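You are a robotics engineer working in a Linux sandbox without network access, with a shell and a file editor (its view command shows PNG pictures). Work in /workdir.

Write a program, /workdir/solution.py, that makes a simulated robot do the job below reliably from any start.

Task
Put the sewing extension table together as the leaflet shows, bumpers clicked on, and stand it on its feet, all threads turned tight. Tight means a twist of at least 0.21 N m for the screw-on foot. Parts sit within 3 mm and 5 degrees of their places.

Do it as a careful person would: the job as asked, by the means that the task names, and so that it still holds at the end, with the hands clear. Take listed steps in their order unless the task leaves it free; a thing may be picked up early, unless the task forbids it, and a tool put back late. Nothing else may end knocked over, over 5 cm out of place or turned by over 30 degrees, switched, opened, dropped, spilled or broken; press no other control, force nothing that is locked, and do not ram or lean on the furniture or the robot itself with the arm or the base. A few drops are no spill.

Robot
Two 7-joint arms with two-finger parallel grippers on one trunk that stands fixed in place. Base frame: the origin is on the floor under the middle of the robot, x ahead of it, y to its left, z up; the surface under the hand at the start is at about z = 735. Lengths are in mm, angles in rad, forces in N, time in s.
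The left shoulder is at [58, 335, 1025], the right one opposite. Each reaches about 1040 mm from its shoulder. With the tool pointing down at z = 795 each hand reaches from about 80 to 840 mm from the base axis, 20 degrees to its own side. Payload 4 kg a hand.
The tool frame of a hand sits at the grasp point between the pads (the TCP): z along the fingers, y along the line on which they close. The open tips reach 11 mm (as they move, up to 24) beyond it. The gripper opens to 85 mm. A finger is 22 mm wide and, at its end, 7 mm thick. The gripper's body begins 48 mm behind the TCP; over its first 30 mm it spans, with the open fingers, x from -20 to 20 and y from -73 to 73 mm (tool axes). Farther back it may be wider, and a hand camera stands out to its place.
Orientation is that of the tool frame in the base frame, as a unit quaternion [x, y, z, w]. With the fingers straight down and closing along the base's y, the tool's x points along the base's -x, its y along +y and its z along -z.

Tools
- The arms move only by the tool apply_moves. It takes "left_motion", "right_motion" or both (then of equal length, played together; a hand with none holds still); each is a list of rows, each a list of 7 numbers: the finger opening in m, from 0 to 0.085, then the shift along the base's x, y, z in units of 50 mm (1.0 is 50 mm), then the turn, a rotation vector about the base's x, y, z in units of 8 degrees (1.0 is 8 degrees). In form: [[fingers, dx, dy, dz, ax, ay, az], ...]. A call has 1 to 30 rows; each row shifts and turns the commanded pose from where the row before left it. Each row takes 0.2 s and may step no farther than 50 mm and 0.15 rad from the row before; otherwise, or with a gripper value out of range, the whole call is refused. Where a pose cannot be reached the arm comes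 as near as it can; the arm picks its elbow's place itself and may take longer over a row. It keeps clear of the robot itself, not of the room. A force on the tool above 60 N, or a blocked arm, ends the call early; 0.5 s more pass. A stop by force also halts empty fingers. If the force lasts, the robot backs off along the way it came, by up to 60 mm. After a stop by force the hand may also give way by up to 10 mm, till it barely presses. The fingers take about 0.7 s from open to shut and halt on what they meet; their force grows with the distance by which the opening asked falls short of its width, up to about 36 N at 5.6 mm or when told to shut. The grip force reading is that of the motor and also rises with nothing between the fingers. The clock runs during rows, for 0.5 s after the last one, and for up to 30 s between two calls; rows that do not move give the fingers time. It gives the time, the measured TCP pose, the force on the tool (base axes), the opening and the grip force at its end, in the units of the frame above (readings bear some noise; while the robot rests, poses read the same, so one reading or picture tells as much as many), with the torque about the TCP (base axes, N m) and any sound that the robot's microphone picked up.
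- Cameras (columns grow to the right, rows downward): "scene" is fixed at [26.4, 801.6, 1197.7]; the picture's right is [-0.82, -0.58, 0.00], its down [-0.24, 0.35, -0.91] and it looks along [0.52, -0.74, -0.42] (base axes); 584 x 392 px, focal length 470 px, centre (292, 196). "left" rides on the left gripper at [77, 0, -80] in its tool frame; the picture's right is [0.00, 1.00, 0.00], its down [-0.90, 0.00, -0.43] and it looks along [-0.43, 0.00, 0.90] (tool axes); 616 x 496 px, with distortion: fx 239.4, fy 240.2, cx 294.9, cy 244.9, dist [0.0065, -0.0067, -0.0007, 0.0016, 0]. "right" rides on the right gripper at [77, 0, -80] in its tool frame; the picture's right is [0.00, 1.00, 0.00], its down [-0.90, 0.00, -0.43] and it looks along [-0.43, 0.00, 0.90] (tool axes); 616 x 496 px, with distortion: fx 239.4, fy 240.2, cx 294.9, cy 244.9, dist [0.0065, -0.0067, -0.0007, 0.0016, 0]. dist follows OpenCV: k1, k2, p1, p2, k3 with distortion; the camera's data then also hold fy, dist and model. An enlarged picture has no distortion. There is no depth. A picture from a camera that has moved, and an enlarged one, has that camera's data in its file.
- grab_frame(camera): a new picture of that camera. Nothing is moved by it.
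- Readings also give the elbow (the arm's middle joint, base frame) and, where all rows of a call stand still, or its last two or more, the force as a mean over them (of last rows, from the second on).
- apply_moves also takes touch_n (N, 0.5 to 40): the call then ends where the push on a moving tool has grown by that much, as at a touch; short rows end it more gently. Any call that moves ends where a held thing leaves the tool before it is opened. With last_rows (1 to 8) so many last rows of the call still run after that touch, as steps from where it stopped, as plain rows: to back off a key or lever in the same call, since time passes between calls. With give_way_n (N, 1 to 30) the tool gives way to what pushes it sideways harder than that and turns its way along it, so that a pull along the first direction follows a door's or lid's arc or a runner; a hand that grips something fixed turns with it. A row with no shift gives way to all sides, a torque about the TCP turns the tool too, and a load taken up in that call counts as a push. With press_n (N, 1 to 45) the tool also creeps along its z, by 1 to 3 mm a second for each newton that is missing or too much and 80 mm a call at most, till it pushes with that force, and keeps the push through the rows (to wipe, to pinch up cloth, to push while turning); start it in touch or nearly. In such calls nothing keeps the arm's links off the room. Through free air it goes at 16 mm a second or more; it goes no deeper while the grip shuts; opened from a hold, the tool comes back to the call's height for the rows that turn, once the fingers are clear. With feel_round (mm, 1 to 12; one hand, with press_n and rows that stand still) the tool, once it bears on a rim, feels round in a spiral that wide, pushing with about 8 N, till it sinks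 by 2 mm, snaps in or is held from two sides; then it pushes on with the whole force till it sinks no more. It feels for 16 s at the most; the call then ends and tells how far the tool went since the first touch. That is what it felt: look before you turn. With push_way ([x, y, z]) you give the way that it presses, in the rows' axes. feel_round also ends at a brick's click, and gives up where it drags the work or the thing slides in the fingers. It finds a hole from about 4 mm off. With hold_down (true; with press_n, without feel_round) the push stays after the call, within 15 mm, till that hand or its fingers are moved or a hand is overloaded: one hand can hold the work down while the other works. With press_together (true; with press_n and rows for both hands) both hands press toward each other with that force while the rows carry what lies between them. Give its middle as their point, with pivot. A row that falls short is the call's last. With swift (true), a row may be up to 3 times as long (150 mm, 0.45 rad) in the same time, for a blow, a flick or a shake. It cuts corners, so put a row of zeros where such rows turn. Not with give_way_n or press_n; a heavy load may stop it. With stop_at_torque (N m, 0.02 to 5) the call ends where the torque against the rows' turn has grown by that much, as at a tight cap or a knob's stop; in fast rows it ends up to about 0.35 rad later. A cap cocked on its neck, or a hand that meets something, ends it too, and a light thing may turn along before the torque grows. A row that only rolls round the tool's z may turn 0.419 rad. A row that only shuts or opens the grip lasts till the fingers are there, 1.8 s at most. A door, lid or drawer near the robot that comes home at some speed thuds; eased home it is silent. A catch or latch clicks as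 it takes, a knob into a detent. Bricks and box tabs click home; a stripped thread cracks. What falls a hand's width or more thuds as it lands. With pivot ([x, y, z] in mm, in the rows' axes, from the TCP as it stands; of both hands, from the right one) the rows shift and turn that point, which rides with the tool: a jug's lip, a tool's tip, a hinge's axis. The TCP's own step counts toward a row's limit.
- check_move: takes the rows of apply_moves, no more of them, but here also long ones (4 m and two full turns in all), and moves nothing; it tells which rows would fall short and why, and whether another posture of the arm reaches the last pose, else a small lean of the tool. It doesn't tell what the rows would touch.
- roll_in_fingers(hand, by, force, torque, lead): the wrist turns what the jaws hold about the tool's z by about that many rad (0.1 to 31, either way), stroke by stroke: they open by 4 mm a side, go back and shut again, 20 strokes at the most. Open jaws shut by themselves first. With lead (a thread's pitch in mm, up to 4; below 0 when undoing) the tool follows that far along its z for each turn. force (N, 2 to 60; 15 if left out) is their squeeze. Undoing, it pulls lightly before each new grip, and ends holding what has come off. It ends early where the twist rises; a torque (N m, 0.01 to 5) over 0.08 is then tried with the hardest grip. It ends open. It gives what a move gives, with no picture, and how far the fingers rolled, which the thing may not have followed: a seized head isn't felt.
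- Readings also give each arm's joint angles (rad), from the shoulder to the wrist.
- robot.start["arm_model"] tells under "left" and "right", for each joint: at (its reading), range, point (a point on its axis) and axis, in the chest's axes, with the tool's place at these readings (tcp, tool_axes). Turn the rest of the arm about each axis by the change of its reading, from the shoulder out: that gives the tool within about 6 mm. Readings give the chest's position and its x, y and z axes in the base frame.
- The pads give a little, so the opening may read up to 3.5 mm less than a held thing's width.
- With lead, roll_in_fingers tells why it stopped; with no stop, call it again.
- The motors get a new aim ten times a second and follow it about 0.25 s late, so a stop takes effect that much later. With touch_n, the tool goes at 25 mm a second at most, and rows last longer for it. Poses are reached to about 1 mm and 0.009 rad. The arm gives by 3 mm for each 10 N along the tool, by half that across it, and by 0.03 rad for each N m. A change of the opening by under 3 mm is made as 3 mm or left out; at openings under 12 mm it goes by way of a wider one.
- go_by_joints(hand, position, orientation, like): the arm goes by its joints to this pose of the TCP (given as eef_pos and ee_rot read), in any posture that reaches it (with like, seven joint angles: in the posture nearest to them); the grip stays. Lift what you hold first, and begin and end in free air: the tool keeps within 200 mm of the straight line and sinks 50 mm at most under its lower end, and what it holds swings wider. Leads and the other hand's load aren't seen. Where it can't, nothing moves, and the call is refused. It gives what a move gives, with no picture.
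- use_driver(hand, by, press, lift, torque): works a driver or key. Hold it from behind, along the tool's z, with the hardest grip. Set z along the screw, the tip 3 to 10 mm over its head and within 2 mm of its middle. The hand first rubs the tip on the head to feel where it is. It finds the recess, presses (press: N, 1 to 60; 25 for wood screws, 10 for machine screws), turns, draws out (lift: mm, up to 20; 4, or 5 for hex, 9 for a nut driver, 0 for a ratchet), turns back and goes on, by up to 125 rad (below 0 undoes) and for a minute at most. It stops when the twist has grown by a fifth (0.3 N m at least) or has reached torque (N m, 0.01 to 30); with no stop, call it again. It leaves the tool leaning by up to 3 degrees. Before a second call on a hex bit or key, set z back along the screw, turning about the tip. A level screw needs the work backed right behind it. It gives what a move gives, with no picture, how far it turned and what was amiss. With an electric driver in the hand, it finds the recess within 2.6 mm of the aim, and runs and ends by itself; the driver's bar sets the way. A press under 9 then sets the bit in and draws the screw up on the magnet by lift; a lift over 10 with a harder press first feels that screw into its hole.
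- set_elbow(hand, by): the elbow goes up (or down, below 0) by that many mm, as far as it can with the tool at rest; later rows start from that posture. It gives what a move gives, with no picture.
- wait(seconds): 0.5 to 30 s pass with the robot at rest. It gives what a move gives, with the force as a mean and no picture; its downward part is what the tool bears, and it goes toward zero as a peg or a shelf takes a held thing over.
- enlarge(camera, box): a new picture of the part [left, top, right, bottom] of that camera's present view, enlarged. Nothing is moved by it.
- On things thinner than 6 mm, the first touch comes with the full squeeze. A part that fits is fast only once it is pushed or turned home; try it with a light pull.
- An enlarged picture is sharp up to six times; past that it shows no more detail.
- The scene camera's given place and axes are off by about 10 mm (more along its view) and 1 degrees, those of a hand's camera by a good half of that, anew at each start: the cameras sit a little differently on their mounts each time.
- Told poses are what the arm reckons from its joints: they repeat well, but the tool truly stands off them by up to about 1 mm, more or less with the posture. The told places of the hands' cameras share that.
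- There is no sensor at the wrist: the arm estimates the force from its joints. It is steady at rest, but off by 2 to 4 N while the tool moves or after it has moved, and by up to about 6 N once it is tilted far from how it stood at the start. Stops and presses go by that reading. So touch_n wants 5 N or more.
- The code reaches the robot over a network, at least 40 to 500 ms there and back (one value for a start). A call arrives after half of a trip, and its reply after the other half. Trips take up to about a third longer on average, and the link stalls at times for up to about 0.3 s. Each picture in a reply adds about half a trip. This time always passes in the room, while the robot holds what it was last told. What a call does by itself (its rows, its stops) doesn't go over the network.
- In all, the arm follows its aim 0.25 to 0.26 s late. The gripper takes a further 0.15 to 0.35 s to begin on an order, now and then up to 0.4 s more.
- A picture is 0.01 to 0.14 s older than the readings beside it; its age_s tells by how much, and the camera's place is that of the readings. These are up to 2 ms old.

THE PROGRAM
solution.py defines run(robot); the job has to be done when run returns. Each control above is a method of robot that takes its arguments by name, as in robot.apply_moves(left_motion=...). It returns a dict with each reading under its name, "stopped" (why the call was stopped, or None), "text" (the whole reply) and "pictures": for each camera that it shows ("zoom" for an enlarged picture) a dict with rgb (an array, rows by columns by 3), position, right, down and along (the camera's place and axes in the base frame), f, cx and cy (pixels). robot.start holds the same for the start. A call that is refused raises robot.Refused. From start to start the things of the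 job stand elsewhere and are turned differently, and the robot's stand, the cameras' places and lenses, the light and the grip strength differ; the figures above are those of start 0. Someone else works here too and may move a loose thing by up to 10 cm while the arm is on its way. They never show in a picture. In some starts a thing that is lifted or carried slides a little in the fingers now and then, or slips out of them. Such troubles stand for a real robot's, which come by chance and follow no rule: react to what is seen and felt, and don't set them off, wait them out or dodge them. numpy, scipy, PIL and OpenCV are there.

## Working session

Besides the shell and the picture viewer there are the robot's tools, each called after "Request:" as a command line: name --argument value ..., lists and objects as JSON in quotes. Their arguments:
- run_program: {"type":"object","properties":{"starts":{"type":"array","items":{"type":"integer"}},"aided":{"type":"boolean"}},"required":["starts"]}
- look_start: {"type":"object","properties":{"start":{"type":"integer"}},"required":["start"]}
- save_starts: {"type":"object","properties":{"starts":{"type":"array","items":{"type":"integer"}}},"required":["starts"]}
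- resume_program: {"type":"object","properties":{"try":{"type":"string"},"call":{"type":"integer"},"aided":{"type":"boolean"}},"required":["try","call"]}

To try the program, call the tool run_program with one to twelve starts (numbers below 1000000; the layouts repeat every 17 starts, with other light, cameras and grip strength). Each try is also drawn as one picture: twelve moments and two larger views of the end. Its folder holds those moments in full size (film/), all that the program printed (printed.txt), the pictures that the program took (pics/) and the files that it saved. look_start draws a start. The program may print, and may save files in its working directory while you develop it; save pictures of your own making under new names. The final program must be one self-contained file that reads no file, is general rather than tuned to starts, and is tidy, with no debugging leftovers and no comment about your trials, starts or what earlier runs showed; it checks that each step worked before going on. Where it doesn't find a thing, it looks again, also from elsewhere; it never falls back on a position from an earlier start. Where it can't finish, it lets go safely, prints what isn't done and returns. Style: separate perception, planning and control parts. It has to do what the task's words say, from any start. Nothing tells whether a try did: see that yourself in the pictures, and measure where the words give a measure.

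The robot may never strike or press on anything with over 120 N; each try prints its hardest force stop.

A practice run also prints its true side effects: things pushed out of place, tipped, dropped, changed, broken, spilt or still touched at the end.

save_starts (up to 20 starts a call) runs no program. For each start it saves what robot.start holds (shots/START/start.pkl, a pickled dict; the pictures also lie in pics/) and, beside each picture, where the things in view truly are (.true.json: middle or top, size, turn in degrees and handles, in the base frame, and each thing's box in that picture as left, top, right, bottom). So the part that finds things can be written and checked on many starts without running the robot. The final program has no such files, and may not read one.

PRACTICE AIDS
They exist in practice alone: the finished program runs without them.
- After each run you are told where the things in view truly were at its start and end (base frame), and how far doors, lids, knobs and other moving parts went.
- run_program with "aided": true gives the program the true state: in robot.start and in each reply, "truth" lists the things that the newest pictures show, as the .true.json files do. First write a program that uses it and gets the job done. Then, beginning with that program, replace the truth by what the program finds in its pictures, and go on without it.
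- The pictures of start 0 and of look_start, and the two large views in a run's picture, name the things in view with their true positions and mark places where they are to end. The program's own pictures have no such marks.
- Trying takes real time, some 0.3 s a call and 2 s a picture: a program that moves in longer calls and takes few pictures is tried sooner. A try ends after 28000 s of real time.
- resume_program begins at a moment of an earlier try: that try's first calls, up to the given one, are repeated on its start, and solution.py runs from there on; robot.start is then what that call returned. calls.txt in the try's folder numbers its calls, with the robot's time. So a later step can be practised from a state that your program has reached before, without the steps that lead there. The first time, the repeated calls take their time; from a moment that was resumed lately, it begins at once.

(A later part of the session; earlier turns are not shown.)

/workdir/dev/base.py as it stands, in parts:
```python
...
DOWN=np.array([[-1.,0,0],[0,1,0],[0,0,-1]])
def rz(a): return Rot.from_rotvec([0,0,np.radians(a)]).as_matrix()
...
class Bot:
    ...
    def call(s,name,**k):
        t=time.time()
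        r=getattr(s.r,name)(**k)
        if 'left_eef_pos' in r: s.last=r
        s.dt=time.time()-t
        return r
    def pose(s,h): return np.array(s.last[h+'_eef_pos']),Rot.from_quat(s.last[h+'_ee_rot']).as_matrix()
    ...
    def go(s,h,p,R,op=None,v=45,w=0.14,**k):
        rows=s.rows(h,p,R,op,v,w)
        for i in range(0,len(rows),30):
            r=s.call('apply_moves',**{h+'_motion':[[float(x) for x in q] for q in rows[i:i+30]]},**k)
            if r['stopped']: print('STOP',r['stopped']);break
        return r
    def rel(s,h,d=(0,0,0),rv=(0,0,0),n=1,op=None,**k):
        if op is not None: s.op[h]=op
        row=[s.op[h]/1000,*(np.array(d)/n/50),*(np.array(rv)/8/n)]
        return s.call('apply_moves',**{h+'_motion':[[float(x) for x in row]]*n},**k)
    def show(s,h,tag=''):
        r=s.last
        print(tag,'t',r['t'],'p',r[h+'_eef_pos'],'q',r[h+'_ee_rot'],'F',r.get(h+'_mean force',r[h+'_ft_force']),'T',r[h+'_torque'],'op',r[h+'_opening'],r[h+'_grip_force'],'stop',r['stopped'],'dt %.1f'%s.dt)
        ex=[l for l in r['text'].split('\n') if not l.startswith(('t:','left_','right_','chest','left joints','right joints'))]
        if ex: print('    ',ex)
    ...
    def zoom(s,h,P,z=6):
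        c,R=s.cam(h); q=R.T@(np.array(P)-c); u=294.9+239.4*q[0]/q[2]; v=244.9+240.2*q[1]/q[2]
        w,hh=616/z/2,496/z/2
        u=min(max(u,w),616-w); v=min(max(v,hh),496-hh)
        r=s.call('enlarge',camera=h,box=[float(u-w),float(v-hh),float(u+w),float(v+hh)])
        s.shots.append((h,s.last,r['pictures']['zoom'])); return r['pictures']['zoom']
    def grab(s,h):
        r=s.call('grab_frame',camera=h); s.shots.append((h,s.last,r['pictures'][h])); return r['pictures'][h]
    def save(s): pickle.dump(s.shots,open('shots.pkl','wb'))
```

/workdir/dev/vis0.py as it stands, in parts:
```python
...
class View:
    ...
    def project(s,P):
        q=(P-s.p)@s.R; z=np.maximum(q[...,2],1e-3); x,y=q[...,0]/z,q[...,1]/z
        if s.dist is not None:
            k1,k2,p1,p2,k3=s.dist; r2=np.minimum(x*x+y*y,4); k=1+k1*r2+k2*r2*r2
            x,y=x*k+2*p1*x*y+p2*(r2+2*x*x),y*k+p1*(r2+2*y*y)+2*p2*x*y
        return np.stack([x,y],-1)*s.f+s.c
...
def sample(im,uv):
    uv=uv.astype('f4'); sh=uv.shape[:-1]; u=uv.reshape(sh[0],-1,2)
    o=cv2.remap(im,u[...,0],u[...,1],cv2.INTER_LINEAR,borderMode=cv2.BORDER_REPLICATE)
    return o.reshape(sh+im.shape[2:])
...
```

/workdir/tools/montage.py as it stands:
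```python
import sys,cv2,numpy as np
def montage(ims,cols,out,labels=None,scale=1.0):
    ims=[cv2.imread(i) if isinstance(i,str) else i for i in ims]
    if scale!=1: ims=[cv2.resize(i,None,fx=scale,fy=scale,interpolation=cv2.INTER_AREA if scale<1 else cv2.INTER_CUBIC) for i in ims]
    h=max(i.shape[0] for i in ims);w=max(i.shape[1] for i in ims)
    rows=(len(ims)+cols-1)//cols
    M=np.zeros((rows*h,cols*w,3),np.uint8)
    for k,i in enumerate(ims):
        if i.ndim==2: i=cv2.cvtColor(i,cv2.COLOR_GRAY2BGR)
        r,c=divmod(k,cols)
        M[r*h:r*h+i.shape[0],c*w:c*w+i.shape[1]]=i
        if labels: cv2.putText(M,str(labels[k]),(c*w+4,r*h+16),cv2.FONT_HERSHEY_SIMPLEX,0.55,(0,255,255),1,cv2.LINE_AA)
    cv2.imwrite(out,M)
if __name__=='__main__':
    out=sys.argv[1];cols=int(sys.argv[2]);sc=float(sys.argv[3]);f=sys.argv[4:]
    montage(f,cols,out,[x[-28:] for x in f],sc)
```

Request:
run_program --starts '[4]' --aided true

```text
start 4: the program ran to its end; ended at 97 s after 69 calls; force stops 0; side effects: none; picture: runs/005_start4/film.png
truly, at the start (base frame, mm): extension table top middle [490.0, 94.0, 778.0], turned -91.0 degrees; table brace middle [494.0, 299.0, 748.0], turned -2.0 degrees; table brace middle [486.0, -111.0, 748.0], turned 0.0 degrees; table leg middle [545.0, 463.0, 767.0], turned -78.0 degrees; table leg middle [346.0, -24.0, 767.0], turned 142.0 degrees; table leg middle [492.0, 445.0, 767.0], turned -37.0 degrees; table leg middle [502.0, -184.0, 767.0], turned 139.0 degrees; red bumper middle [349.0, 158.0, 752.0], turned -144.0 degrees; red bumper middle [630.0, 7.0, 752.0], turned -172.0 degrees; screw-on foot middle [434.0, 541.0, 744.0], turned 73.0 degrees; screw-on foot middle [338.0, -167.0,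 753.0], turned -115.0 degrees; screw-on foot middle [378.0, 431.0, 753.0], turned -134.0 degrees; screw-on foot middle [375.0, -255.0, 753.0], turned 101.0 degrees; assembly board middle [490.0, 94.0, 739.0], turned -91.0 degrees; leaflet middle [816.0, 168.0, 868.0], turned -84.0 degrees
truly, at the end (base frame, mm): extension table top middle [491.0, 93.0, 778.0], turned -91.0 degrees; table brace middle [494.0, 299.0, 748.0], turned -2.0 degrees; table brace middle [486.0, -111.0, 748.0], turned 0.0 degrees; table leg middle [545.0, 463.0, 767.0], turned -78.0 degrees; table leg middle [347.0, -24.0, 767.0], turned 142.0 degrees; table leg middle [492.0, 445.0, 767.0], turned -37.0 degrees; table leg middle [503.0, -184.0, 767.0], turned 139.0 degrees; red bumper middle [518.0, 54.0, 758.0], turned -150.0 degrees; red bumper middle [630.0, 6.0, 752.0], turned -172.0 degrees; screw-on foot middle [434.0, 541.0, 744.0], turned 73.0 degrees; screw-on foot middle [338.0, -167.0, 753.0], turned -115.0 degrees; screw-on foot middle [378.0, 431.0, 753.0], turned -134.0 degrees; screw-on foot middle [375.0, -255.0, 753.0], turned 101.0 degrees; assembly board middle [490.0, 94.0, 739.0], turned -91.0 degrees; leaflet middle [816.0, 168.0, 868.0], turned -84.0 degrees
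 43.9 stop None dt 1.7
shut t 69.2 p [349.2, 158.5, 771.0] q [0.706, 0.708, -0.002, -0.001] F [-1.53, 1.76, 0.03] T [-0.29, -0.33, 0.05] op 17.7 43.9 stop None dt 2.7
lift t 70.7 p [348.7, 158.3, 871.3] q [0.706, 0.708, -0.002, -0.001] F [-2.9, 1.3, -1.1] T [-0.17, -0.33, 0.13] op 17.7 44.1 stop None dt 1.9
over t 76.3 p [517.0, 54.9, 791.7] q [0.709, 0.705, 0.002, 0.001] F [-1.4, 0.3, -0.8] T [0.12, -0.24, 0.02] op 17.7 43.6 stop None dt 0.9
dn t 77.7 p [517.1, 54.9, 790.0] q [0.709, 0.705, 0.001, 0.0] F [-1.7, 1.3, -1.1] T [-0.11, -0.1, -0.03] op 17.7 43.9 stop None dt 1.1
dn t 78.8 p [517.0, 55.0, 787.8] q [0.709, 0.705, 0.001, 0.0] F [-1.9, 0.4, -0.4] T [0.01, -0.32, 0.32] op 17.7 43.9 stop None dt 1.0
dn t 79.9 p [517.3, 55.2, 786.3] q [0.709, 0.705, 0.002, -0.001] F [-2.9, -0.1, 2.5] T [0.21, -0.19, 0.11] op 17.7 43.8 stop None dt 1.5
dn t 81.1 p [517.3, 55.3, 786.2] q [0.709, 0.705, 0.002, 0.0] F [-2.7, 1.3, 6.7] T [0.17, -0.17, 0.05] op 17.7 43.8 stop None dt 2.7
dn t 82.2 p [517.3, 55.3, 786.2] q [0.709, 0.705, 0.002, 0.0] F [-4.1, 1.8, 10.7] T [0.2, -0.14, 0.06] op 17.7 43.8 stop None dt 2.9
dn t 83.2 p [517.3, 55.3, 786.2] q [0.709, 0.705, 0.002, -0.001] F [-5.2, 1.7, 12.3] T [0.2, -0.09, 0.06] op 17.7 43.6 stop None dt 2.6
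dn t 84.3 p [517.3, 55.3, 786.2] q [0.709, 0.705, 0.002, 0.0] F [-5.4, 2.8, 15.9] T [0.24, -0.08, 0.07] op 17.7 44.1 stop None dt 2.4
dn t 85.4 p [517.4, 55.2, 786.1] q [0.709, 0.705, 0.002, -0.001] F [-7.4, 2.9, 19.5] T [0.25, -0.04, 0.06] op 17.7 43.6 stop None dt 2.5
dn t 86.5 p [517.4, 54.7, 785.5] q [0.709, 0.705, 0.001, 0.0] F [-7.7, 2.8, 22.0] T [0.24, -0.01, 0.07] op 17.7 44.2 stop None dt 2.8
dn t 87.6 p [518.0, 54.6, 775.7] q [0.709, 0.705, 0.002, 0.003] F [-2.5, 1.7, 8.2] T [-0.2, -0.31, 0.26] op 17.7 43.2 stop None dt 3.2
     ['heard: snap']
dn t 88.7 p [518.0, 54.6, 775.7] q [0.709, 0.705, 0.002, 0.003] F [-2.6, 2.6, 12.7] T [-0.16, -0.23, 0.25] op 17.7 44.0 stop None dt 3.5
dn t 89.8 p [518.0, 54.6, 775.7] q [0.709, 0.705, 0.002, 0.003] F [-4.0, 3.3, 16.8] T [-0.14, -0.24, 0.28] op 17.7 43.4 stop None dt 3.5
dn t 90.9 p [518.0, 54.7, 775.7] q [0.709, 0.705, 0.002, 0.002] F [-5.1, 3.9, 20.0] T [-0.11, -0.22, 0.27] op 17.7 43.9 stop None dt 3.3
dn t 92.0 p [518.0, 54.7, 775.7] q [0.709, 0.705, 0.002, 0.002] F [-6.0, 4.4, 23.6] T [-0.03, -0.19, 0.26] op 17.7 44.0 stop None dt 3.3
up t 93.4 p [518.0, 54.6, 775.6] q [0.709, 0.705, 0.003, 0.002] F [-1.5, 1.9, 9.2] T [-0.12, -0.28, 0.26] op 17.7 43.8 stop None dt 3.3
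```

```bash
cd /workdir; cat $(ls -d runs/* | tail -1)/printed.txt | cut -c1-230
```

```text
 t 5.8 p [419.0, 369.9, 850.4] q [0.706, 0.708, 0.001, 0.001] F [-1.7, 1.5, 1.0] T [-0.27, -0.42, 0.29] op 85.2 0.1 stop None dt 1.8
above 0 t 9.2 p [430.3, 370.2, 774.8] q [0.707, 0.707, 0.0, -0.001] F [-1.37, 0.14, -0.45] T [-0.06, -0.18, 0.11] op 0.0 34.6 stop None dt 0.8
touch t 11.7 p [430.1, 370.7, 767.9] q [0.707, 0.707, -0.001, -0.002] F [-2.9, 1.4, 1.2] T [-0.07, -0.33, -0.05] op 0.0 34.3 stop stopped in row 9 (left hand): the force on the tool changed by as much as was asked; the commanded p
     ["stopped in row 9 (left hand): the force on the tool changed by as much as was asked; the commanded pose now lies on the row's line, as far along as the tool got"]
 wait t 12.8 p [430.2, 370.7, 767.9] q [0.707, 0.707, 0.0, -0.001] F [-2.69, 1.15, 0.86] T [-0.04, -0.33, -0.05] op 0.0 34.1 stop None dt 3.4
  -3 t 13.9 p [430.2, 370.7, 767.9] q [0.707, 0.707, -0.001, -0.001] F [-4.5, 1.1, 8.5] T [-0.05, -0.3, -0.09] op 0.0 34.4 stop None dt 3.5
  0 t 15.2 p [430.2, 370.7, 767.9] q [0.707, 0.707, -0.001, -0.001] F [-4.3, 1.21, 8.15] T [-0.06, -0.28, -0.08] op 0.0 34.0 stop None dt 5.0
  -3 t 16.4 p [430.2, 370.7, 767.9] q [0.707, 0.707, 0.0, 0.0] F [-6.0, 1.1, 15.8] T [-0.04, -0.27, -0.08] op 0.0 34.0 stop None dt 3.9
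  0 t 17.7 p [430.2, 370.7, 767.9] q [0.707, 0.707, 0.0, 0.0] F [-5.88, 1.18, 15.57] T [-0.05, -0.25, -0.08] op 0.0 34.1 stop None dt 3.8
  +3 t 18.8 p [430.2, 370.7, 767.9] q [0.707, 0.707, -0.001, -0.001] F [-4.4, 1.1, 7.9] T [-0.06, -0.32, -0.08] op 0.0 33.5 stop None dt 3.4
  +10 t 19.7 p [430.2, 370.7, 774.9] q [0.707, 0.707, -0.001, -0.001] F [-2.1, 2.1, -0.9] T [-0.3, -0.33, -0.02] op 0.0 34.6 stop None dt 2.4
above 20 t 22.4 p [430.3, 370.6, 775.0] q [0.707, 0.707, 0.0, -0.001] F [-1.8, 1.29, -1.28] T [-0.2, -0.24, 0.02] op 20.1 0.2 stop None dt 0.6
touch t 24.8 p [430.1, 370.1, 768.1] q [0.707, 0.707, 0.0, -0.001] F [-0.4, 1.3, 0.4] T [-0.16, -0.06, 0.09] op 20.1 0.1 stop stopped in row 8 (left hand): the force on the tool changed by as much as was asked; the commanded pose 
     ["stopped in row 8 (left hand): the force on the tool changed by as much as was asked; the commanded pose now lies on the row's line, as far along as the tool got"]
 wait t 26.0 p [430.1, 370.1, 768.1] q [0.707, 0.707, 0.0, -0.001] F [-0.35, 1.45, -0.03] T [-0.17, -0.1, 0.1] op 20.1 0.0 stop None dt 3.9
  +10 t 26.9 p [430.4, 369.7, 778.2] q [0.707, 0.707, 0.0, 0.0] F [-2.7, 0.6, -0.7] T [-0.17, -0.49, -0.04] op 20.1 0.0 stop None dt 1.4
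above 30 t 29.6 p [429.6, 370.6, 774.9] q [0.707, 0.707, 0.0, -0.001] F [-0.99, 0.86, 0.27] T [-0.17, -0.11, 0.17] op 30.0 0.0 stop None dt 0.6
touch t 32.2 p [429.6, 370.7, 767.5] q [0.707, 0.707, 0.0, 0.0] F [-1.3, 2.1, 1.6] T [-0.19, -0.04, 0.21] op 30.0 0.0 stop stopped in row 9 (left hand): the force on the tool changed by as much as was asked; the commanded pose now
     ["stopped in row 9 (left hand): the force on the tool changed by as much as was asked; the commanded pose now lies on the row's line, as far along as the tool got"]
 wait t 33.4 p [429.7, 370.8, 767.5] q [0.707, 0.707, 0.0, -0.001] F [-1.2, 2.09, 1.3] T [-0.17, -0.03, 0.22] op 30.0 0.1 stop None dt 3.2
  +10 t 34.3 p [429.9, 369.6, 777.5] q [0.707, 0.707, 0.0, 0.0] F [-2.1, 1.0, -0.4] T [-0.26, -0.38, -0.09] op 30.0 0.1 stop None dt 1.7
above 45 t 36.9 p [429.9, 370.2, 775.1] q [0.707, 0.707, 0.0, -0.001] F [-2.41, 1.49, 0.52] T [-0.26, -0.25, 0.12] op 44.7 0.2 stop None dt 0.5
touch t 39.9 p [430.2, 370.8, 765.8] q [0.707, 0.707, 0.0, -0.001] F [-0.3, 0.7, 0.8] T [-0.09, -0.18, 0.27] op 44.7 0.1 stop stopped in row 12 (left hand): the force on the tool changed by as much as was asked; the commanded pose
     ["stopped in row 12 (left hand): the force on the tool changed by as much as was asked; the commanded pose now lies on the row's line, as far along as the tool got"]
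 wait t 41.1 p [430.2, 370.9, 765.8] q [0.707, 0.707, 0.0, -0.001] F [-0.27, 0.73, 0.5] T [-0.07, -0.18, 0.29] op 44.7 0.1 stop None dt 3.3
  +10 t 42.0 p [429.8, 370.7, 776.2] q [0.707, 0.707, 0.0, -0.001] F [-2.4, 1.4, -1.5] T [-0.09, -0.33, -0.02] op 44.7 0.0 stop None dt 1.4
above 60 t 44.6 p [430.1, 370.2, 774.5] q [0.707, 0.707, 0.0, -0.001] F [-2.4, 0.81, -0.08] T [-0.05, -0.35, 0.16] op 60.0 0.0 stop None dt 0.6
touch t 47.9 p [430.2, 369.7, 763.0] q [0.707, 0.707, 0.0, 0.0] F [0.1, 0.2, 0.8] T [-0.06, 0.01, 0.1] op 60.0 0.3 stop stopped in row 13 (left hand): the force on the tool changed by as much as was asked; the commanded pose now l
     ["stopped in row 13 (left hand): the force on the tool changed by as much as was asked; the commanded pose now lies on the row's line, as far along as the tool got"]
 wait t 49.1 p [430.2, 369.7, 763.0] q [0.707, 0.707, 0.0, -0.001] F [-0.09, 0.25, 0.61] T [-0.06, -0.02, 0.11] op 60.0 0.1 stop None dt 3.8
  +10 t 50.0 p [429.8, 370.1, 773.0] q [0.707, 0.707, 0.0, -0.001] F [-1.8, 0.5, -1.0] T [-0.11, -0.14, 0.23] op 60.0 0.1 stop None dt 1.6
above 85 t 52.6 p [430.3, 369.9, 774.7] q [0.707, 0.707, 0.0, 0.004] F [-1.62, 1.07, -0.76] T [-0.18, -0.11, 0.07] op 84.9 0.0 stop None dt 0.6
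touch t 57.5 p [430.2, 369.9, 755.1] q [0.707, 0.707, -0.001, 0.003] F [-1.5, 2.1, 0.5] T [-0.25, -0.14, 0.09] op 85.2 1.1 stop stopped in row 20 (left hand): the force on the tool changed by as much as was asked; the commanded po
     ["stopped in row 20 (left hand): the force on the tool changed by as much as was asked; the commanded pose now lies on the row's line, as far along as the tool got"]
 wait t 58.6 p [430.2, 369.9, 755.1] q [0.708, 0.706, -0.001, 0.003] F [-1.44, 2.2, 0.25] T [-0.25, -0.19, 0.09] op 85.2 0.4 stop None dt 3.6
  +10 t 59.5 p [429.5, 369.9, 764.6] q [0.707, 0.707, -0.001, 0.004] F [-1.8, 0.9, -0.9] T [-0.2, -0.13, 0.19] op 84.9 0.1 stop None dt 1.3
at t 66.5 p [348.4, 157.8, 771.0] q [0.706, 0.708, -0.003, -0.002] F [-0.9, 1.6, -0.6] T [-0.12, -0.17, 0.12] op 39.9 0.0 stop None dt 0.6
shut t 68.0 p [349.2, 158.5, 771.0] q [0.706, 0.708, -0.002, -0.001] F [-1.45, 1.69, -0.16] T [-0.3, -0.33, 0.05] op 17.7 43.9 stop None dt 1.7
shut t 69.2 p [349.2, 158.5, 771.0] q [0.706, 0.708, -0.002, -0.001] F [-1.53, 1.76, 0.03] T [-0.29, -0.33, 0.05] op 17.7 43.9 stop None dt 2.7
lift t 70.7 p [348.7, 158.3, 871.3] q [0.706, 0.708, -0.002, -0.001] F [-2.9, 1.3, -1.1] T [-0.17, -0.33, 0.13] op 17.7 44.1 stop None dt 1.9
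over t 76.3 p [517.0, 54.9, 791.7] q [0.709, 0.705, 0.002, 0.001] F [-1.4, 0.3, -0.8] T [0.12, -0.24, 0.02] op 17.7 43.6 stop None dt 0.9
dn t 77.7 p [517.1, 54.9, 790.0] q [0.709, 0.705, 0.001, 0.0] F [-1.7, 1.3, -1.1] T [-0.11, -0.1, -0.03] op 17.7 43.9 stop None dt 1.1
dn t 78.8 p [517.0, 55.0, 787.8] q [0.709, 0.705, 0.001, 0.0] F [-1.9, 0.4, -0.4] T [0.01, -0.32, 0.32] op 17.7 43.9 stop None dt 1.0
dn t 79.9 p [517.3, 55.2, 786.3] q [0.709, 0.705, 0.002, -0.001] F [-2.9, -0.1, 2.5] T [0.21, -0.19, 0.11] op 17.7 43.8 stop None dt 1.5
dn t 81.1 p [517.3, 55.3, 786.2] q [0.709, 0.705, 0.002, 0.0] F [-2.7, 1.3, 6.7] T [0.17, -0.17, 0.05] op 17.7 43.8 stop None dt 2.7
dn t 82.2 p [517.3, 55.3, 786.2] q [0.709, 0.705, 0.002, 0.0] F [-4.1, 1.8, 10.7] T [0.2, -0.14, 0.06] op 17.7 43.8 stop None dt 2.9
dn t 83.2 p [517.3, 55.3, 786.2] q [0.709, 0.705, 0.002, -0.001] F [-5.2, 1.7, 12.3] T [0.2, -0.09, 0.06] op 17.7 43.6 stop None dt 2.6
dn t 84.3 p [517.3, 55.3, 786.2] q [0.709, 0.705, 0.002, 0.0] F [-5.4, 2.8, 15.9] T [0.24, -0.08, 0.07] op 17.7 44.1 stop None dt 2.4
dn t 85.4 p [517.4, 55.2, 786.1] q [0.709, 0.705, 0.002, -0.001] F [-7.4, 2.9, 19.5] T [0.25, -0.04, 0.06] op 17.7 43.6 stop None dt 2.5
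dn t 86.5 p [517.4, 54.7, 785.5] q [0.709, 0.705, 0.001, 0.0] F [-7.7, 2.8, 22.0] T [0.24, -0.01, 0.07] op 17.7 44.2 stop None dt 2.8
dn t 87.6 p [518.0, 54.6, 775.7] q [0.709, 0.705, 0.002, 0.003] F [-2.5, 1.7, 8.2] T [-0.2, -0.31, 0.26] op 17.7 43.2 stop None dt 3.2
     ['heard: snap']
dn t 88.7 p [518.0, 54.6, 775.7] q [0.709, 0.705, 0.002, 0.003] F [-2.6, 2.6, 12.7] T [-0.16, -0.23, 0.25] op 17.7 44.0 stop None dt 3.5
dn t 89.8 p [518.0, 54.6, 775.7] q [0.709, 0.705, 0.002, 0.003] F [-4.0, 3.3, 16.8] T [-0.14, -0.24, 0.28] op 17.7 43.4 stop None dt 3.5
dn t 90.9 p [518.0, 54.7, 775.7] q [0.709, 0.705, 0.002, 0.002] F [-5.1, 3.9, 20.0] T [-0.11, -0.22, 0.27] op 17.7 43.9 stop None dt 3.3
dn t 92.0 p [518.0, 54.7, 775.7] q [0.709, 0.705, 0.002, 0.002] F [-6.0, 4.4, 23.6] T [-0.03, -0.19, 0.26] op 17.7 44.0 stop None dt 3.3
up t 93.4 p [518.0, 54.6, 775.6] q [0.709, 0.705, 0.003, 0.002] F [-1.5, 1.9, 9.2] T [-0.12, -0.28, 0.26] op 17.7 43.8 stop None dt 3.3
```

```bash
cd /workdir
cat > dev/kin0.py <<'E'
import numpy as np
from scipy.spatial.transform import Rotation as Rot
def skew(a): return np.array([[0,-a[2],a[1]],[a[2],0,-a[0]],[-a[1],a[0],0]])
class Chain:
    def __init__(s,start,h):
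        m=start['arm_model'][h]; C=np.array(start['chest axes']).T; c=np.array(start['chest position'])
        s.q0=np.array(m['at']); s.lim=np.array(m['range'])
        s.pt=np.array(m['point'])@C.T+c; ax=np.array(m['axis'])@C.T; s.ax=ax/np.linalg.norm(ax,axis=1)[:,None]
        s.tcp=C@m['tcp']+c; u,_,vt=np.linalg.svd(C@np.array(m['tool_axes']).T); s.R=u@vt
        s.K=np.array([skew(a) for a in s.ax]); s.K2=s.K@s.K
    def fk(s,q):
        d=q-s.q0; Rs=np.eye(3)+np.sin(d)[:,None,None]*s.K+(1-np.cos(d))[:,None,None]*s.K2
        R=np.eye(3);t=np.zeros(3);pts=np.empty((7,3));axs=np.empty((7,3))
        for i in range(7):
            pts[i]=R@s.pt[i]+t; axs[i]=R@s.ax[i]; R=R@Rs[i]; t=pts[i]-R@s.pt[i]
        return R@s.tcp+t,R@s.R,pts,axs
    def ik(s,p,R,q,j3=None):
        q=np.array(q,float)
        for it in range(40):
            tp,tR,pts,axs=s.fk(q)
            e=np.r_[(p-tp)/300,Rot.from_matrix(R@tR.T).as_rotvec()]
            J=np.vstack([np.cross(axs,tp-pts).T/300,axs.T])
            if j3 is not None: J=np.vstack([J,np.eye(7)[2]]); e=np.r_[e,j3-q[2]]
            if abs(e).max()<1e-3: return q
            dq=J.T@np.linalg.solve(J@J.T+1e-3*np.eye(len(e)),e); q+=dq*min(1,.6/abs(dq).max())
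        return None
E
cat > solution.py <<'E'
import sys; sys.path.insert(0,'/workdir/dev')
from base import *
from kin0 import *
np.set_printoptions(precision=2,suppress=True,linewidth=200)
def run(robot):
    b=Bot(robot)
    h='left'; ch=Chain(robot.start,h)
    def gj(p,R,j3=0):
        q=ch.ik(np.array(p,float),R,b.last[h+'_joint angles'],j3); q=(q+np.pi)%(2*np.pi)-np.pi
        t=b.last['t']
        r=b.call('go_by_joints',hand=h,position=[float(x) for x in p],orientation=Rot.from_matrix(R).as_quat().tolist(),like=q.tolist())
        b.show(h,'gj %.1f'%(r['t']-t)); print('   ',q,np.array(r[h+'_joint angles'])-q, ch.fk(np.array(r[h+'_joint angles']))[0]-r[h+'_eef_pos'])
    b.go('right',[400,-350,1050],DOWN)
    sc=robot.start['pictures']['scene']
    p=np.array([380,300,940.]); d=p-sc['position']; az=np.degrees(np.arctan2(d[1],d[0]))
    for yaw,ops in ((az+180,(0,22,45,85)),(az-90,(22,))):
        gj(p,rz(yaw)@DOWN,0)
        for op in ops:
            b.rel(h,op=op); b.rel(h,n=2); b.show(h)
            q=np.array([sc['right'],sc['down'],sc['along']])@(p+[0,0,70]-sc['position']); u=sc['cx']+sc['f']*q[0]/q[2]; v=sc['cy']+sc['f']*q[1]/q[2]
            r=robot.enlarge(camera='scene',box=[u-120,max(0,v-85),u+120,v+85]); b.shots.append((h,b.last,r['pictures']['zoom']))
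    gj([600,100,900],rz(60)@DOWN,0.3)
    gj([300,500,900],rz(-120)@DOWN,-0.3)
    gj([300,500,900],rz(-120)@DOWN,0.3)
    gj([320,500,900],rz(-120)@DOWN,0.3)
    for i in range(3):
        b.rel(h,(0,0,-50),n=2); print(b.last[h+'_joint angles'])
        b.rel(h,(0,0,50),n=2); print(b.last[h+'_joint angles'])
    b.rel(h,n=20); print(b.last[h+'_joint angles'])
    b.save()
E
```

```text
(no output)
```

Request:
run_program --starts '[4]' --aided true

```text
start 4: the program ran to its end; ended at 64 s after 29 calls; force stops 0; side effects: none; picture: runs/006_start4/film.png
truly, at the start (base frame, mm): extension table top middle [490.0, 94.0, 778.0], turned -91.0 degrees; table brace middle [494.0, 299.0, 748.0], turned -2.0 degrees; table brace middle [486.0, -111.0, 748.0], turned 0.0 degrees; table leg middle [545.0, 463.0, 767.0], turned -78.0 degrees; table leg middle [346.0, -24.0, 767.0], turned 142.0 degrees; table leg middle [492.0, 445.0, 767.0], turned -37.0 degrees; table leg middle [502.0, -184.0, 767.0], turned 139.0 degrees; red bumper middle [349.0, 158.0, 752.0], turned -144.0 degrees; red bumper middle [630.0, 7.0, 752.0], turned -172.0 degrees; screw-on foot middle [434.0, 541.0, 744.0], turned 73.0 degrees; screw-on foot middle [338.0, -167.0, 753.0], turned -115.0 degrees; screw-on foot middle [378.0, 431.0, 753.0], turned -134.0 degrees; screw-on foot middle [375.0, -255.0, 753.0], turned 101.0 degrees; assembly board middle [490.0, 94.0, 739.0], turned -91.0 degrees; leaflet middle [816.0, 168.0, 868.0], turned -84.0 degrees
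truly, at the end (base frame, mm): extension table top middle [490.0, 94.0, 778.0], turned -91.0 degrees; table brace middle [494.0, 299.0, 748.0], turned -2.0 degrees; table brace middle [486.0, -111.0, 748.0], turned 0.0 degrees; table leg middle [545.0, 463.0, 767.0], turned -78.0 degrees; table leg middle [346.0, -24.0, 767.0], turned 142.0 degrees; table leg middle [492.0, 445.0, 767.0], turned -37.0 degrees; table leg middle [502.0, -184.0, 767.0], turned 139.0 degrees; red bumper middle [349.0, 158.0, 752.0], turned -144.0 degrees; red bumper middle [630.0, 7.0, 752.0], turned -172.0 degrees; screw-on foot middle [434.0, 541.0, 744.0], turned 73.0 degrees; screw-on foot middle [338.0, -167.0, 753.0], turned -115.0 degrees; screw-on foot middle [378.0, 431.0, 753.0], turned -134.0 degrees; screw-on foot middle [375.0, -255.0, 753.0], turned 101.0 degrees
8, -0.476, 0.0, -0.001] F [-0.1, 0.9, -0.1] T [-0.23, -0.01, 0.14] op 85.2 0.1 stop None dt 4.3
    [0.09 0.17 0.   2.05 0.   0.92 0.9 ] [ 0.05 -0.    0.05  0.   -0.01  0.    0.  ] [-0.06 -0.5  -0.18]
 t 16.1 p [379.9, 300.0, 940.4] q [0.88, -0.476, 0.0, -0.001] F [-0.14, 0.84, -0.01] T [-0.24, 0.0, 0.13] op 0.0 35.3 stop None dt 0.6
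 t 18.9 p [379.9, 300.0, 940.4] q [0.88, -0.476, 0.0, -0.001] F [-0.14, 0.86, 0.02] T [-0.22, 0.01, 0.13] op 21.9 0.1 stop None dt 0.4
 t 21.6 p [379.9, 299.9, 940.4] q [0.88, -0.476, 0.0, -0.001] F [-0.13, 0.86, 0.03] T [-0.21, -0.03, 0.14] op 44.7 0.0 stop None dt 0.4
 t 24.5 p [379.9, 300.0, 940.4] q [0.88, -0.476, 0.0, -0.001] F [-0.13, 0.86, 0.02] T [-0.25, -0.01, 0.14] op 84.9 0.0 stop None dt 0.5
gj 5.7 t 30.2 p [380.1, 300.2, 939.7] q [0.959, 0.284, -0.002, 0.001] F [-1.4, -0.1, -0.8] T [0.04, -0.27, 0.12] op 84.9 0.0 stop None dt 2.4
    [ 0.09  0.17  0.    2.05 -0.    0.92 -0.66] [ 0.04 -0.    0.05  0.   -0.01  0.    0.02] [ 0.13 -0.08  0.21]
 t 33.2 p [380.1, 300.2, 939.7] q [0.959, 0.284, -0.002, 0.001] F [-1.32, -0.05, -0.86] T [0.01, -0.24, 0.13] op 21.9 0.0 stop None dt 0.5
gj 8.4 t 41.6 p [600.3, 100.0, 900.1] q [-0.499, 0.866, 0.001, 0.0] F [-1.9, 1.4, 0.2] T [-0.38, -0.45, 0.09] op 21.9 0.0 stop None dt 3.7
    [ 0.55  0.78  0.3   1.18 -0.22  1.21  1.84] [ 0.01  0.    0.02 -0.   -0.01  0.01  0.01] [ 0.24 -0.46  0.75]
gj 7.8 t 49.4 p [299.9, 500.4, 899.8] q [0.865, 0.502, 0.001, 0.0] F [-0.8, 1.1, 0.9] T [-0.21, -0.15, 0.03] op 21.9 0.0 stop None dt 3.6
    [-0.88  0.2  -0.3   2.19  0.09  0.76 -0.52] [ 0.03 -0.    0.04  0.   -0.01 -0.    0.01] [-0.31 -0.19 -0.25]
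gj 2.3 t 51.7 p [300.2, 500.0, 899.6] q [0.866, 0.501, 0.001, 0.0] F [-1.1, 0.6, -0.9] T [0.01, -0.18, 0.02] op 21.9 0.1 stop None dt 1.2
    [-0.36  0.19  0.3   2.21 -0.08  0.76 -0.33] [ 0.01 -0.    0.01  0.   -0.   -0.    0.  ] [-0.5  -1.02 -0.07]
gj 1.1 t 52.8 p [320.1, 499.5, 899.8] q [0.866, 0.501, 0.0, 0.0] F [-1.9, 0.1, -0.6] T [-0.14, -0.49, 0.01] op 21.9 0.1 stop None dt 0.5
    [-0.33  0.22  0.3   2.16 -0.09  0.77 -0.36] [-0.   -0.   -0.01  0.   -0.   -0.   -0.  ] [ 0.51 -0.32 -0.02]
[-0.37, 0.333, 0.267, 2.236, -0.159, 0.588, -0.293]
[-0.332, 0.216, 0.3, 2.162, -0.094, 0.77, -0.356]
[-0.368, 0.335, 0.272, 2.236, -0.162, 0.586, -0.29]
[-0.326, 0.215, 0.305, 2.164, -0.094, 0.77, -0.356]
[-0.363, 0.337, 0.276, 2.236, -0.164, 0.588, -0.286]
[-0.323, 0.216, 0.311, 2.164, -0.098, 0.768, -0.354]
[-0.323, 0.218, 0.311, 2.162, -0.098, 0.77, -0.353]
```

```bash
cd /workdir; D=$(ls -d runs/* | tail -1); grep -A1 gj $D/printed.txt | cut -c1-200 | head -12; cd dev; cat > hand.py <<E
import pickle,sys
sys.path.insert(0,'/workdir/tools')
from montage import montage
from vis0 import *
S=pickle.load(open('/workdir/$D/shots.pkl','rb'))
ims=[]
for k,(h,r,p) in enumerate(S):
    v=View(p); R=Rot.from_quat(r[h+'_ee_rot']).as_matrix(); t=np.array(r[h+'_eef_pos'])
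    A,Z=np.meshgrid(np.arange(-110,110,.5),np.arange(-170,45,.5))
    P=t+A[...,None]*R[:,1 if k<4 else 0]+Z[...,None]*R[:,2]
    im=sample(v.rgb,v.project(P))[...,::-1]; im=(255*(im/255.)**.6).astype('u1')
    for a in range(-100,101,20): cv2.line(im,(2*(a+110),0),(2*(a+110),430),(255,0,0) if a else (0,0,255),1)
    for z in range(-160,41,20): cv2.line(im,(0,2*(z+170)),(440,2*(z+170)),(255,0,0) if z else (0,0,255),1)
    ims.append(im)
montage(ims,3,'/workdir/view/m.png')
E
python3 hand.py
```

```text
gj 10.6 t 13.3 p [379.9, 299.9, 940.4] q [0.88, -0.476, 0.0, -0.001] F [-0.1, 0.9, -0.1] T [-0.23, -0.01, 0.14] op 85.2 0.1 stop None dt 4.3
    [0.09 0.17 0.   2.05 0.   0.92 0.9 ] [ 0.05 -0.    0.05  0.   -0.01  0.    0.  ] [-0.06 -0.5  -0.18]
--
gj 5.7 t 30.2 p [380.1, 300.2, 939.7] q [0.959, 0.284, -0.002, 0.001] F [-1.4, -0.1, -0.8] T [0.04, -0.27, 0.12] op 84.9 0.0 stop None dt 2.4
    [ 0.09  0.17  0.    2.05 -0.    0.92 -0.66] [ 0.04 -0.    0.05  0.   -0.01  0.    0.02] [ 0.13 -0.08  0.21]
--
gj 8.4 t 41.6 p [600.3, 100.0, 900.1] q [-0.499, 0.866, 0.001, 0.0] F [-1.9, 1.4, 0.2] T [-0.38, -0.45, 0.09] op 21.9 0.0 stop None dt 3.7
    [ 0.55  0.78  0.3   1.18 -0.22  1.21  1.84] [ 0.01  0.    0.02 -0.   -0.01  0.01  0.01] [ 0.24 -0.46  0.75]
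gj 7.8 t 49.4 p [299.9, 500.4, 899.8] q [0.865, 0.502, 0.001, 0.0] F [-0.8, 1.1, 0.9] T [-0.21, -0.15, 0.03] op 21.9 0.0 stop None dt 3.6
    [-0.88  0.2  -0.3   2.19  0.09  0.76 -0.52] [ 0.03 -0.    0.04  0.   -0.01 -0.    0.01] [-0.31 -0.19 -0.25]
gj 2.3 t 51.7 p [300.2, 500.0, 899.6] q [0.866, 0.501, 0.001, 0.0] F [-1.1, 0.6, -0.9] T [0.01, -0.18, 0.02] op 21.9 0.1 stop None dt 1.2
    [-0.36  0.19  0.3   2.21 -0.08  0.76 -0.33] [ 0.01 -0.    0.01  0.   -0.   -0.    0.  ] [-0.5  -1.02 -0.07]
```

View /workdir/view/m.png

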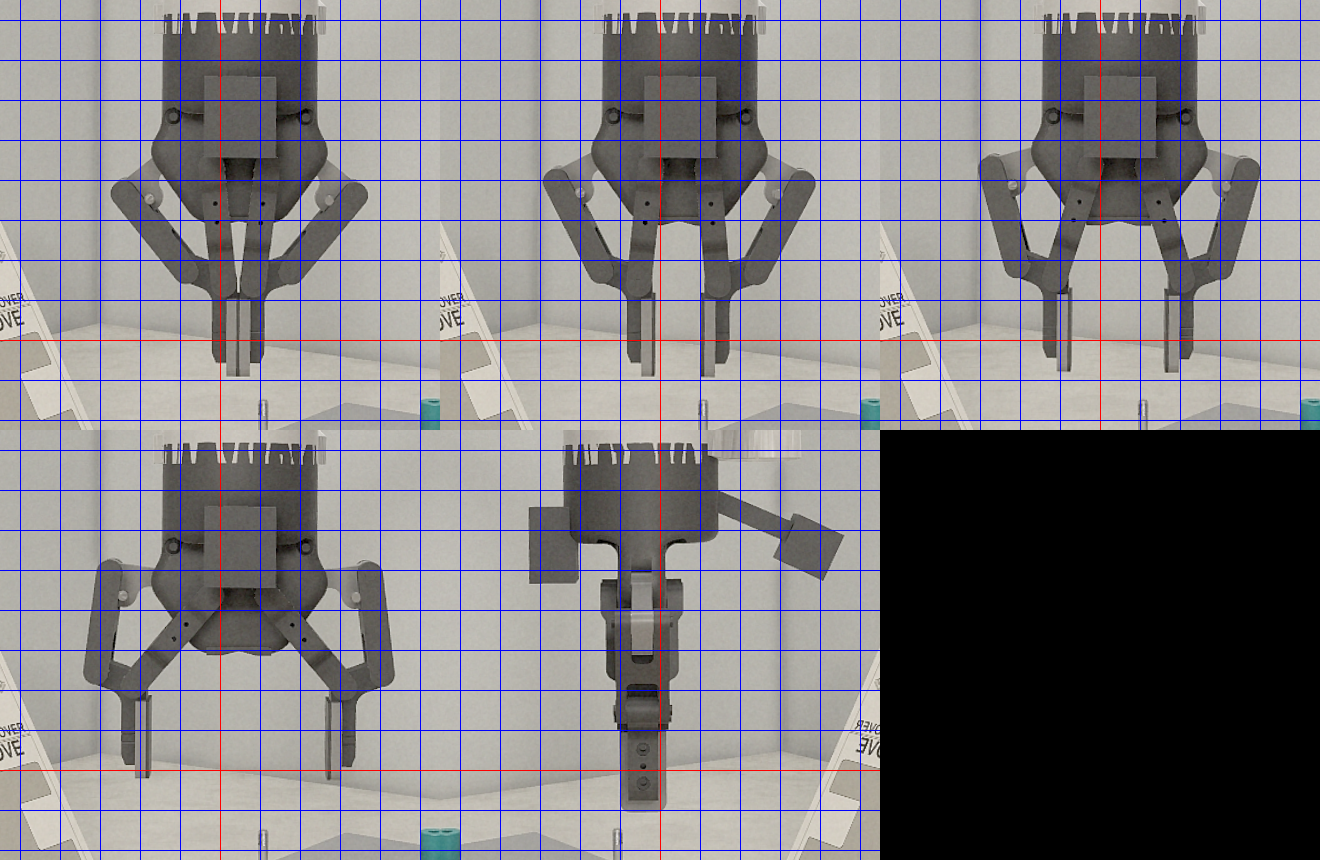

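```bash
cd /workdir
cat >> dev/base.py <<'E'
from kin0 import Chain
np.set_printoptions(precision=2,suppress=True,linewidth=200)
def _gj(b,h,p,R,j3=0):
    if not hasattr(b,'ch'): b.ch={k:Chain(pickle.load(open('/workdir/shots/4/start.pkl','rb')),k) for k in('left','right')}
    ch=b.ch[h]
    q=ch.ik(np.array(p,float),R,[0,.5,0,1.5,0,1.1,0],j3); q=(q+np.pi)%(2*np.pi)-np.pi
    return b.call('go_by_joints',hand=h,position=[float(x) for x in p],orientation=Rot.from_matrix(R).as_quat().tolist(),like=q.tolist())
Bot.gj=_gj
def _show(s,h,tag=''):
    r=s.last
    ex=[l for l in r['text'].split('\n') if not l.startswith(('t:','left_','right_','chest','left joints','right joints','stopped'))]
    print(tag,'t',r['t'],r[h+'_eef_pos'],'F',r.get(h+'_mean force',r[h+'_ft_force']),'T',r[h+'_torque'],'op',r[h+'_opening'],r[h+'_grip_force'],(r['stopped'] or '')[:110],'dt %.0f'%s.dt,ex or '')
Bot.show=_show
def _at(b,h,p,R,n=2):
    for i in range(n): r=b.go(h,p,R)
    return r
Bot.at=_at
E
cat > solution.py <<'E'
import sys; sys.path.insert(0,'/workdir/dev')
from base import *
def run(robot):
    b=Bot(robot)
    b.go('right',[400,-350,1050],DOWN)
    h='left'
    C=np.array([489.89,94.29,749.5]); Rp=rz(-91.41)
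    R=rz(178)@DOWN
    b.rel(h,op=40)
    b.gj(h,[494,299,880],R); b.go(h,[494,299,790],R); b.at(h,[494,299,769],R)
    b.rel(h,op=0); b.show(h,'shut'); b.rel(h,n=3);b.show(h,'shut')
    b.rel(h,(0,0,110),n=4); b.rel(h,n=3); b.show(h,'lift'); b.grab(h)
    P=C+Rp@[0,-85,0]; R=rz(88.59)@DOWN
    b.go(h,P+[0,0,130],R); b.at(h,P+[0,0,92],R); b.show(h,'over'); b.grab(h)
    b.rel(h,(0,0,-15),n=10,touch_n=8); b.show(h,'dn')
    b.rel(h,(0,0,-58),n=20,touch_n=10); b.show(h,'dn')
    b.rel(h,op=32); b.rel(h,(0,0,110),n=3); b.grab(h)
    R=rz(120)@DOWN
    b.go(h,[492,445,880],R,op=40); b.at(h,[492,445,787],R); b.rel(h,op=0); b.show(h,'leg')
    b.rel(h,(0,0,110),n=4); b.grab(h)
    P=C+Rp@[-125,-85,0]
    b.go(h,P+[0,0,150],R); b.at(h,P+[0,0,108],R); b.show(h,'over'); b.grab(h); b.zoom(h,b.pose(h)[0]+[0,0,-35],4)
    b.rel(h,(0,0,-15),n=10,touch_n=8); b.show(h,'dn')
    b.rel(h,(0,0,-48),n=20,touch_n=10); b.show(h,'dn')
    b.rel(h,op=32); b.rel(h,(0,0,110),n=3)
    b.go(h,[378,431,880],R,op=45); b.at(h,[378,431,769.5],R); b.rel(h,op=0); b.show(h,'foot')
    b.rel(h,(0,0,110),n=4); b.zoom(h,b.pose(h)[0]+[0,0,-20],4)
    b.go(h,P+[0,0,130],R); b.at(h,P+[0,0,91],R); b.show(h,'over'); b.zoom(h,b.pose(h)[0]+[0,0,-25],4)
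    b.rel(h,(0,0,-10),n=10,touch_n=6); b.show(h,'dn'); print(b.last['left_joint angles'])
    b.zoom(h,b.pose(h)[0]+[0,0,-25],4)
    for i in range(3):
        r=b.call('roll_in_fingers',hand=h,by=20,force=15,torque=0.3,lead=1.25); b.show(h,'roll'); print(r['stopped'],b.last['left_joint angles'])
        b.zoom(h,b.pose(h)[0]+[0,0,-25],4)
    b.save()
E
```

```text
(no output)
```

Request:
run_program --starts '[4]' --aided true

```text
start 4: the program ran to its end; ended at 265 s after 53 calls; force stops 0; side effects: ext bumper0 on the floor; ext leg1 on the floor; ext top is still touched; picture: runs/007_start4/film.png
truly, at the start (base frame, mm): extension table top middle [490.0, 94.0, 778.0], turned -91.0 degrees; table brace middle [494.0, 299.0, 748.0], turned -2.0 degrees; table brace middle [486.0, -111.0, 748.0], turned 0.0 degrees; table leg middle [545.0, 463.0, 767.0], turned -78.0 degrees; table leg middle [346.0, -24.0, 767.0], turned 142.0 degrees; table leg middle [492.0, 445.0, 767.0], turned -37.0 degrees; table leg middle [502.0, -184.0, 767.0], turned 139.0 degrees; red bumper middle [349.0, 158.0, 752.0], turned -144.0 degrees; red bumper middle [630.0, 7.0, 752.0], turned -172.0 degrees; screw-on foot middle [434.0, 541.0, 744.0], turned 73.0 degrees; screw-on foot middle [338.0, -167.0, 753.0], turned -115.0 degrees; screw-on foot middle [378.0, 431.0, 753.0], turned -134.0 degrees; screw-on foot middle [375.0, -255.0, 753.0], turned 101.0 degrees; assembly board middle [490.0, 94.0, 739.0], turned -91.0 degrees; leaflet middle [816.0, 168.0, 868.0], turned -84.0 degrees
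truly, at the end (base frame, mm): extension table top middle [263.0, 182.0, 777.0], turned 162.0 degrees; table brace middle [290.0, 263.0, 753.0], turned 162.0 degrees; table brace middle [485.0, -121.0, 748.0], turned 1.0 degrees; table leg middle [545.0, 463.0, 767.0], turned -78.0 degrees; table leg middle [408.0, 223.0, 782.0], turned -144.0 degrees; table leg middle [502.0, -184.0, 767.0], turned 139.0 degrees; red bumper middle [225.0, 201.0, 8.0], turned 66.0 degrees; red bumper middle [630.0, 7.0, 752.0], turned -172.0 degrees; screw-on foot middle [434.0, 541.0, 744.0], turned 73.0 degrees; screw-on foot middle [338.0, -167.0, 753.0], turned -115.0 degrees; screw-on foot middle [408.0, 223.0, 814.0], turned -20.0 degrees; screw-on foot middle [375.0, -255.0, 753.0], turned 101.0 degrees; assembly board middle [490.0, 94.0, 739.0], turned -91.0 degrees; leaflet middle [816.0, 168.0, 868.0], turned -84.0 degrees
shut t 16.8 [494.4, 299.4, 769.6] F [-0.38, 1.8, 0.41] T [-0.11, 0.01, 0.24] op 21.9 43.5  dt 2 
shut t 18.1 [494.4, 299.4, 769.6] F [-0.63, 1.91, 0.33] T [-0.11, -0.04, 0.25] op 21.9 43.4  dt 3 
lift t 20.9 [494.2, 299.4, 879.7] F [-2.1, 1.61, -1.63] T [-0.3, -0.28, 0.0] op 21.9 44.2  dt 1 
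over t 26.2 [404.9, 97.9, 841.2] F [-2.4, 1.4, -1.9] T [-0.22, -0.37, 0.21] op 21.9 43.9  dt 1 
dn t 28.7 [404.9, 96.6, 836.4] F [-2.3, 0.4, 0.2] T [-0.3, -0.21, 0.04] op 21.9 43.3 stopped in row 7 (left hand): the force on the tool changed by as much as was asked; the commanded pose now li dt 3 
dn t 33.4 [405.1, 97.7, 778.5] F [-2.5, 0.9, -1.6] T [-0.06, -0.44, -0.01] op 21.9 43.6  dt 6 
leg t 43.6 [491.3, 445.1, 787.4] F [-0.69, 1.58, -0.75] T [-0.12, -0.25, 0.12] op 20.4 43.5  dt 1 
over t 50.8 [407.7, 221.0, 857.4] F [-1.0, 0.0, 0.6] T [0.02, -0.1, 0.31] op 20.4 44.3  dt 1 
dn t 54.1 [408.2, 221.9, 842.9] F [-1.5, 1.5, -0.7] T [-0.27, -0.21, 0.2] op 20.4 44.1  dt 3 
dn t 58.8 [407.8, 222.0, 801.2] F [-0.6, 1.3, 0.9] T [-0.15, -0.21, 0.05] op 20.4 43.5 stopped in row 20 (left hand): the force on the tool changed by as much as was asked; the commanded pose now l dt 8 
foot t 68.5 [378.5, 430.9, 769.6] F [-1.79, 1.45, -0.86] T [-0.19, -0.27, 0.13] op 28.5 43.9  dt 2 
over t 75.3 [408.6, 221.4, 840.8] F [-1.1, 1.6, -0.4] T [-0.26, -0.25, 0.09] op 28.5 43.5  dt 1 
dn t 78.0 [408.1, 221.2, 836.1] F [-2.0, -0.7, 0.2] T [0.12, -0.4, 0.03] op 28.5 43.8 stopped in row 9 (left hand): the force on the tool changed by as much as was asked; the commanded pose now li dt 5 
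[0.075, 0.475, -0.293, 2.073, 0.223, 0.618, 0.529]
roll t 142.4 [409.2, 223.3, 833.5] F [-1.8, 0.84, 0.14] T [-0.23, -0.19, 0.17] op 42.0 0.1  dt 111 ['fingers rolled: 15.708', 'strokes: 6']
None [-0.454, 0.812, -1.159, 2.046, 0.935, 0.962, 2.974]
roll t 202.1 [409.1, 225.5, 830.9] F [-1.74, 0.51, 0.07] T [-0.01, -0.36, 0.02] op 42.0 0.1  dt 99 ['fingers rolled: 12.566', 'strokes: 5']
None [-0.443, 0.81, -1.154, 2.056, 0.96, 0.963, 2.953]
roll t 264.9 [410.1, 224.6, 830.4] F [-0.92, 0.86, -0.07] T [0.12, -0.26, 0.08] op 42.0 0.0 the twist at the wrist rose to the torque asked for dt 121 ['heard: thud, thud, thud', 'fingers rolled: 7.348', 'strokes: 7']
the twist at the wrist rose to the torque asked for [0.469, 0.471, 0.223, 2.084, -0.152, 0.606, -1.016]
```

```bash
cd /workdir; D=$(ls -d runs/* | tail -1); head -12 $D/printed.txt | cut -c1-260; python3 tools/montage.py view/m.png 4 0.7 $(ls $D/pics/*.png | tail -n +4); tail -12 $D/calls.txt
```

```text
shut t 16.8 [494.4, 299.4, 769.6] F [-0.38, 1.8, 0.41] T [-0.11, 0.01, 0.24] op 21.9 43.5  dt 2 
shut t 18.1 [494.4, 299.4, 769.6] F [-0.63, 1.91, 0.33] T [-0.11, -0.04, 0.25] op 21.9 43.4  dt 3 
lift t 20.9 [494.2, 299.4, 879.7] F [-2.1, 1.61, -1.63] T [-0.3, -0.28, 0.0] op 21.9 44.2  dt 1 
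over t 26.2 [404.9, 97.9, 841.2] F [-2.4, 1.4, -1.9] T [-0.22, -0.37, 0.21] op 21.9 43.9  dt 1 
dn t 28.7 [404.9, 96.6, 836.4] F [-2.3, 0.4, 0.2] T [-0.3, -0.21, 0.04] op 21.9 43.3 stopped in row 7 (left hand): the force on the tool changed by as much as was asked; the commanded pose now li dt 3 
dn t 33.4 [405.1, 97.7, 778.5] F [-2.5, 0.9, -1.6] T [-0.06, -0.44, -0.01] op 21.9 43.6  dt 6 
leg t 43.6 [491.3, 445.1, 787.4] F [-0.69, 1.58, -0.75] T [-0.12, -0.25, 0.12] op 20.4 43.5  dt 1 
over t 50.8 [407.7, 221.0, 857.4] F [-1.0, 0.0, 0.6] T [0.02, -0.1, 0.31] op 20.4 44.3  dt 1 
dn t 54.1 [408.2, 221.9, 842.9] F [-1.5, 1.5, -0.7] T [-0.27, -0.21, 0.2] op 20.4 44.1  dt 3 
dn t 58.8 [407.8, 222.0, 801.2] F [-0.6, 1.3, 0.9] T [-0.15, -0.21, 0.05] op 20.4 43.5 stopped in row 20 (left hand): the force on the tool changed by as much as was asked; the commanded pose now l dt 8 
foot t 68.5 [378.5, 430.9, 769.6] F [-1.79, 1.45, -0.86] T [-0.19, -0.27, 0.13] op 28.5 43.9  dt 2 
over t 75.3 [408.6, 221.4, 840.8] F [-1.1, 1.6, -0.4] T [-0.26, -0.25, 0.09] op 28.5 43.5  dt 1 
42 73.5 s apply_moves
43 74.4 s apply_moves
44 75.3 s apply_moves
45 75.5 s enlarge
46 78.0 s apply_moves
47 78.3 s enlarge
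48 142.4 s roll_in_fingers
49 142.6 s enlarge
50 202.1 s roll_in_fingers
51 202.3 s enlarge
52 264.9 s roll_in_fingers
53 265.1 s enlarge
```

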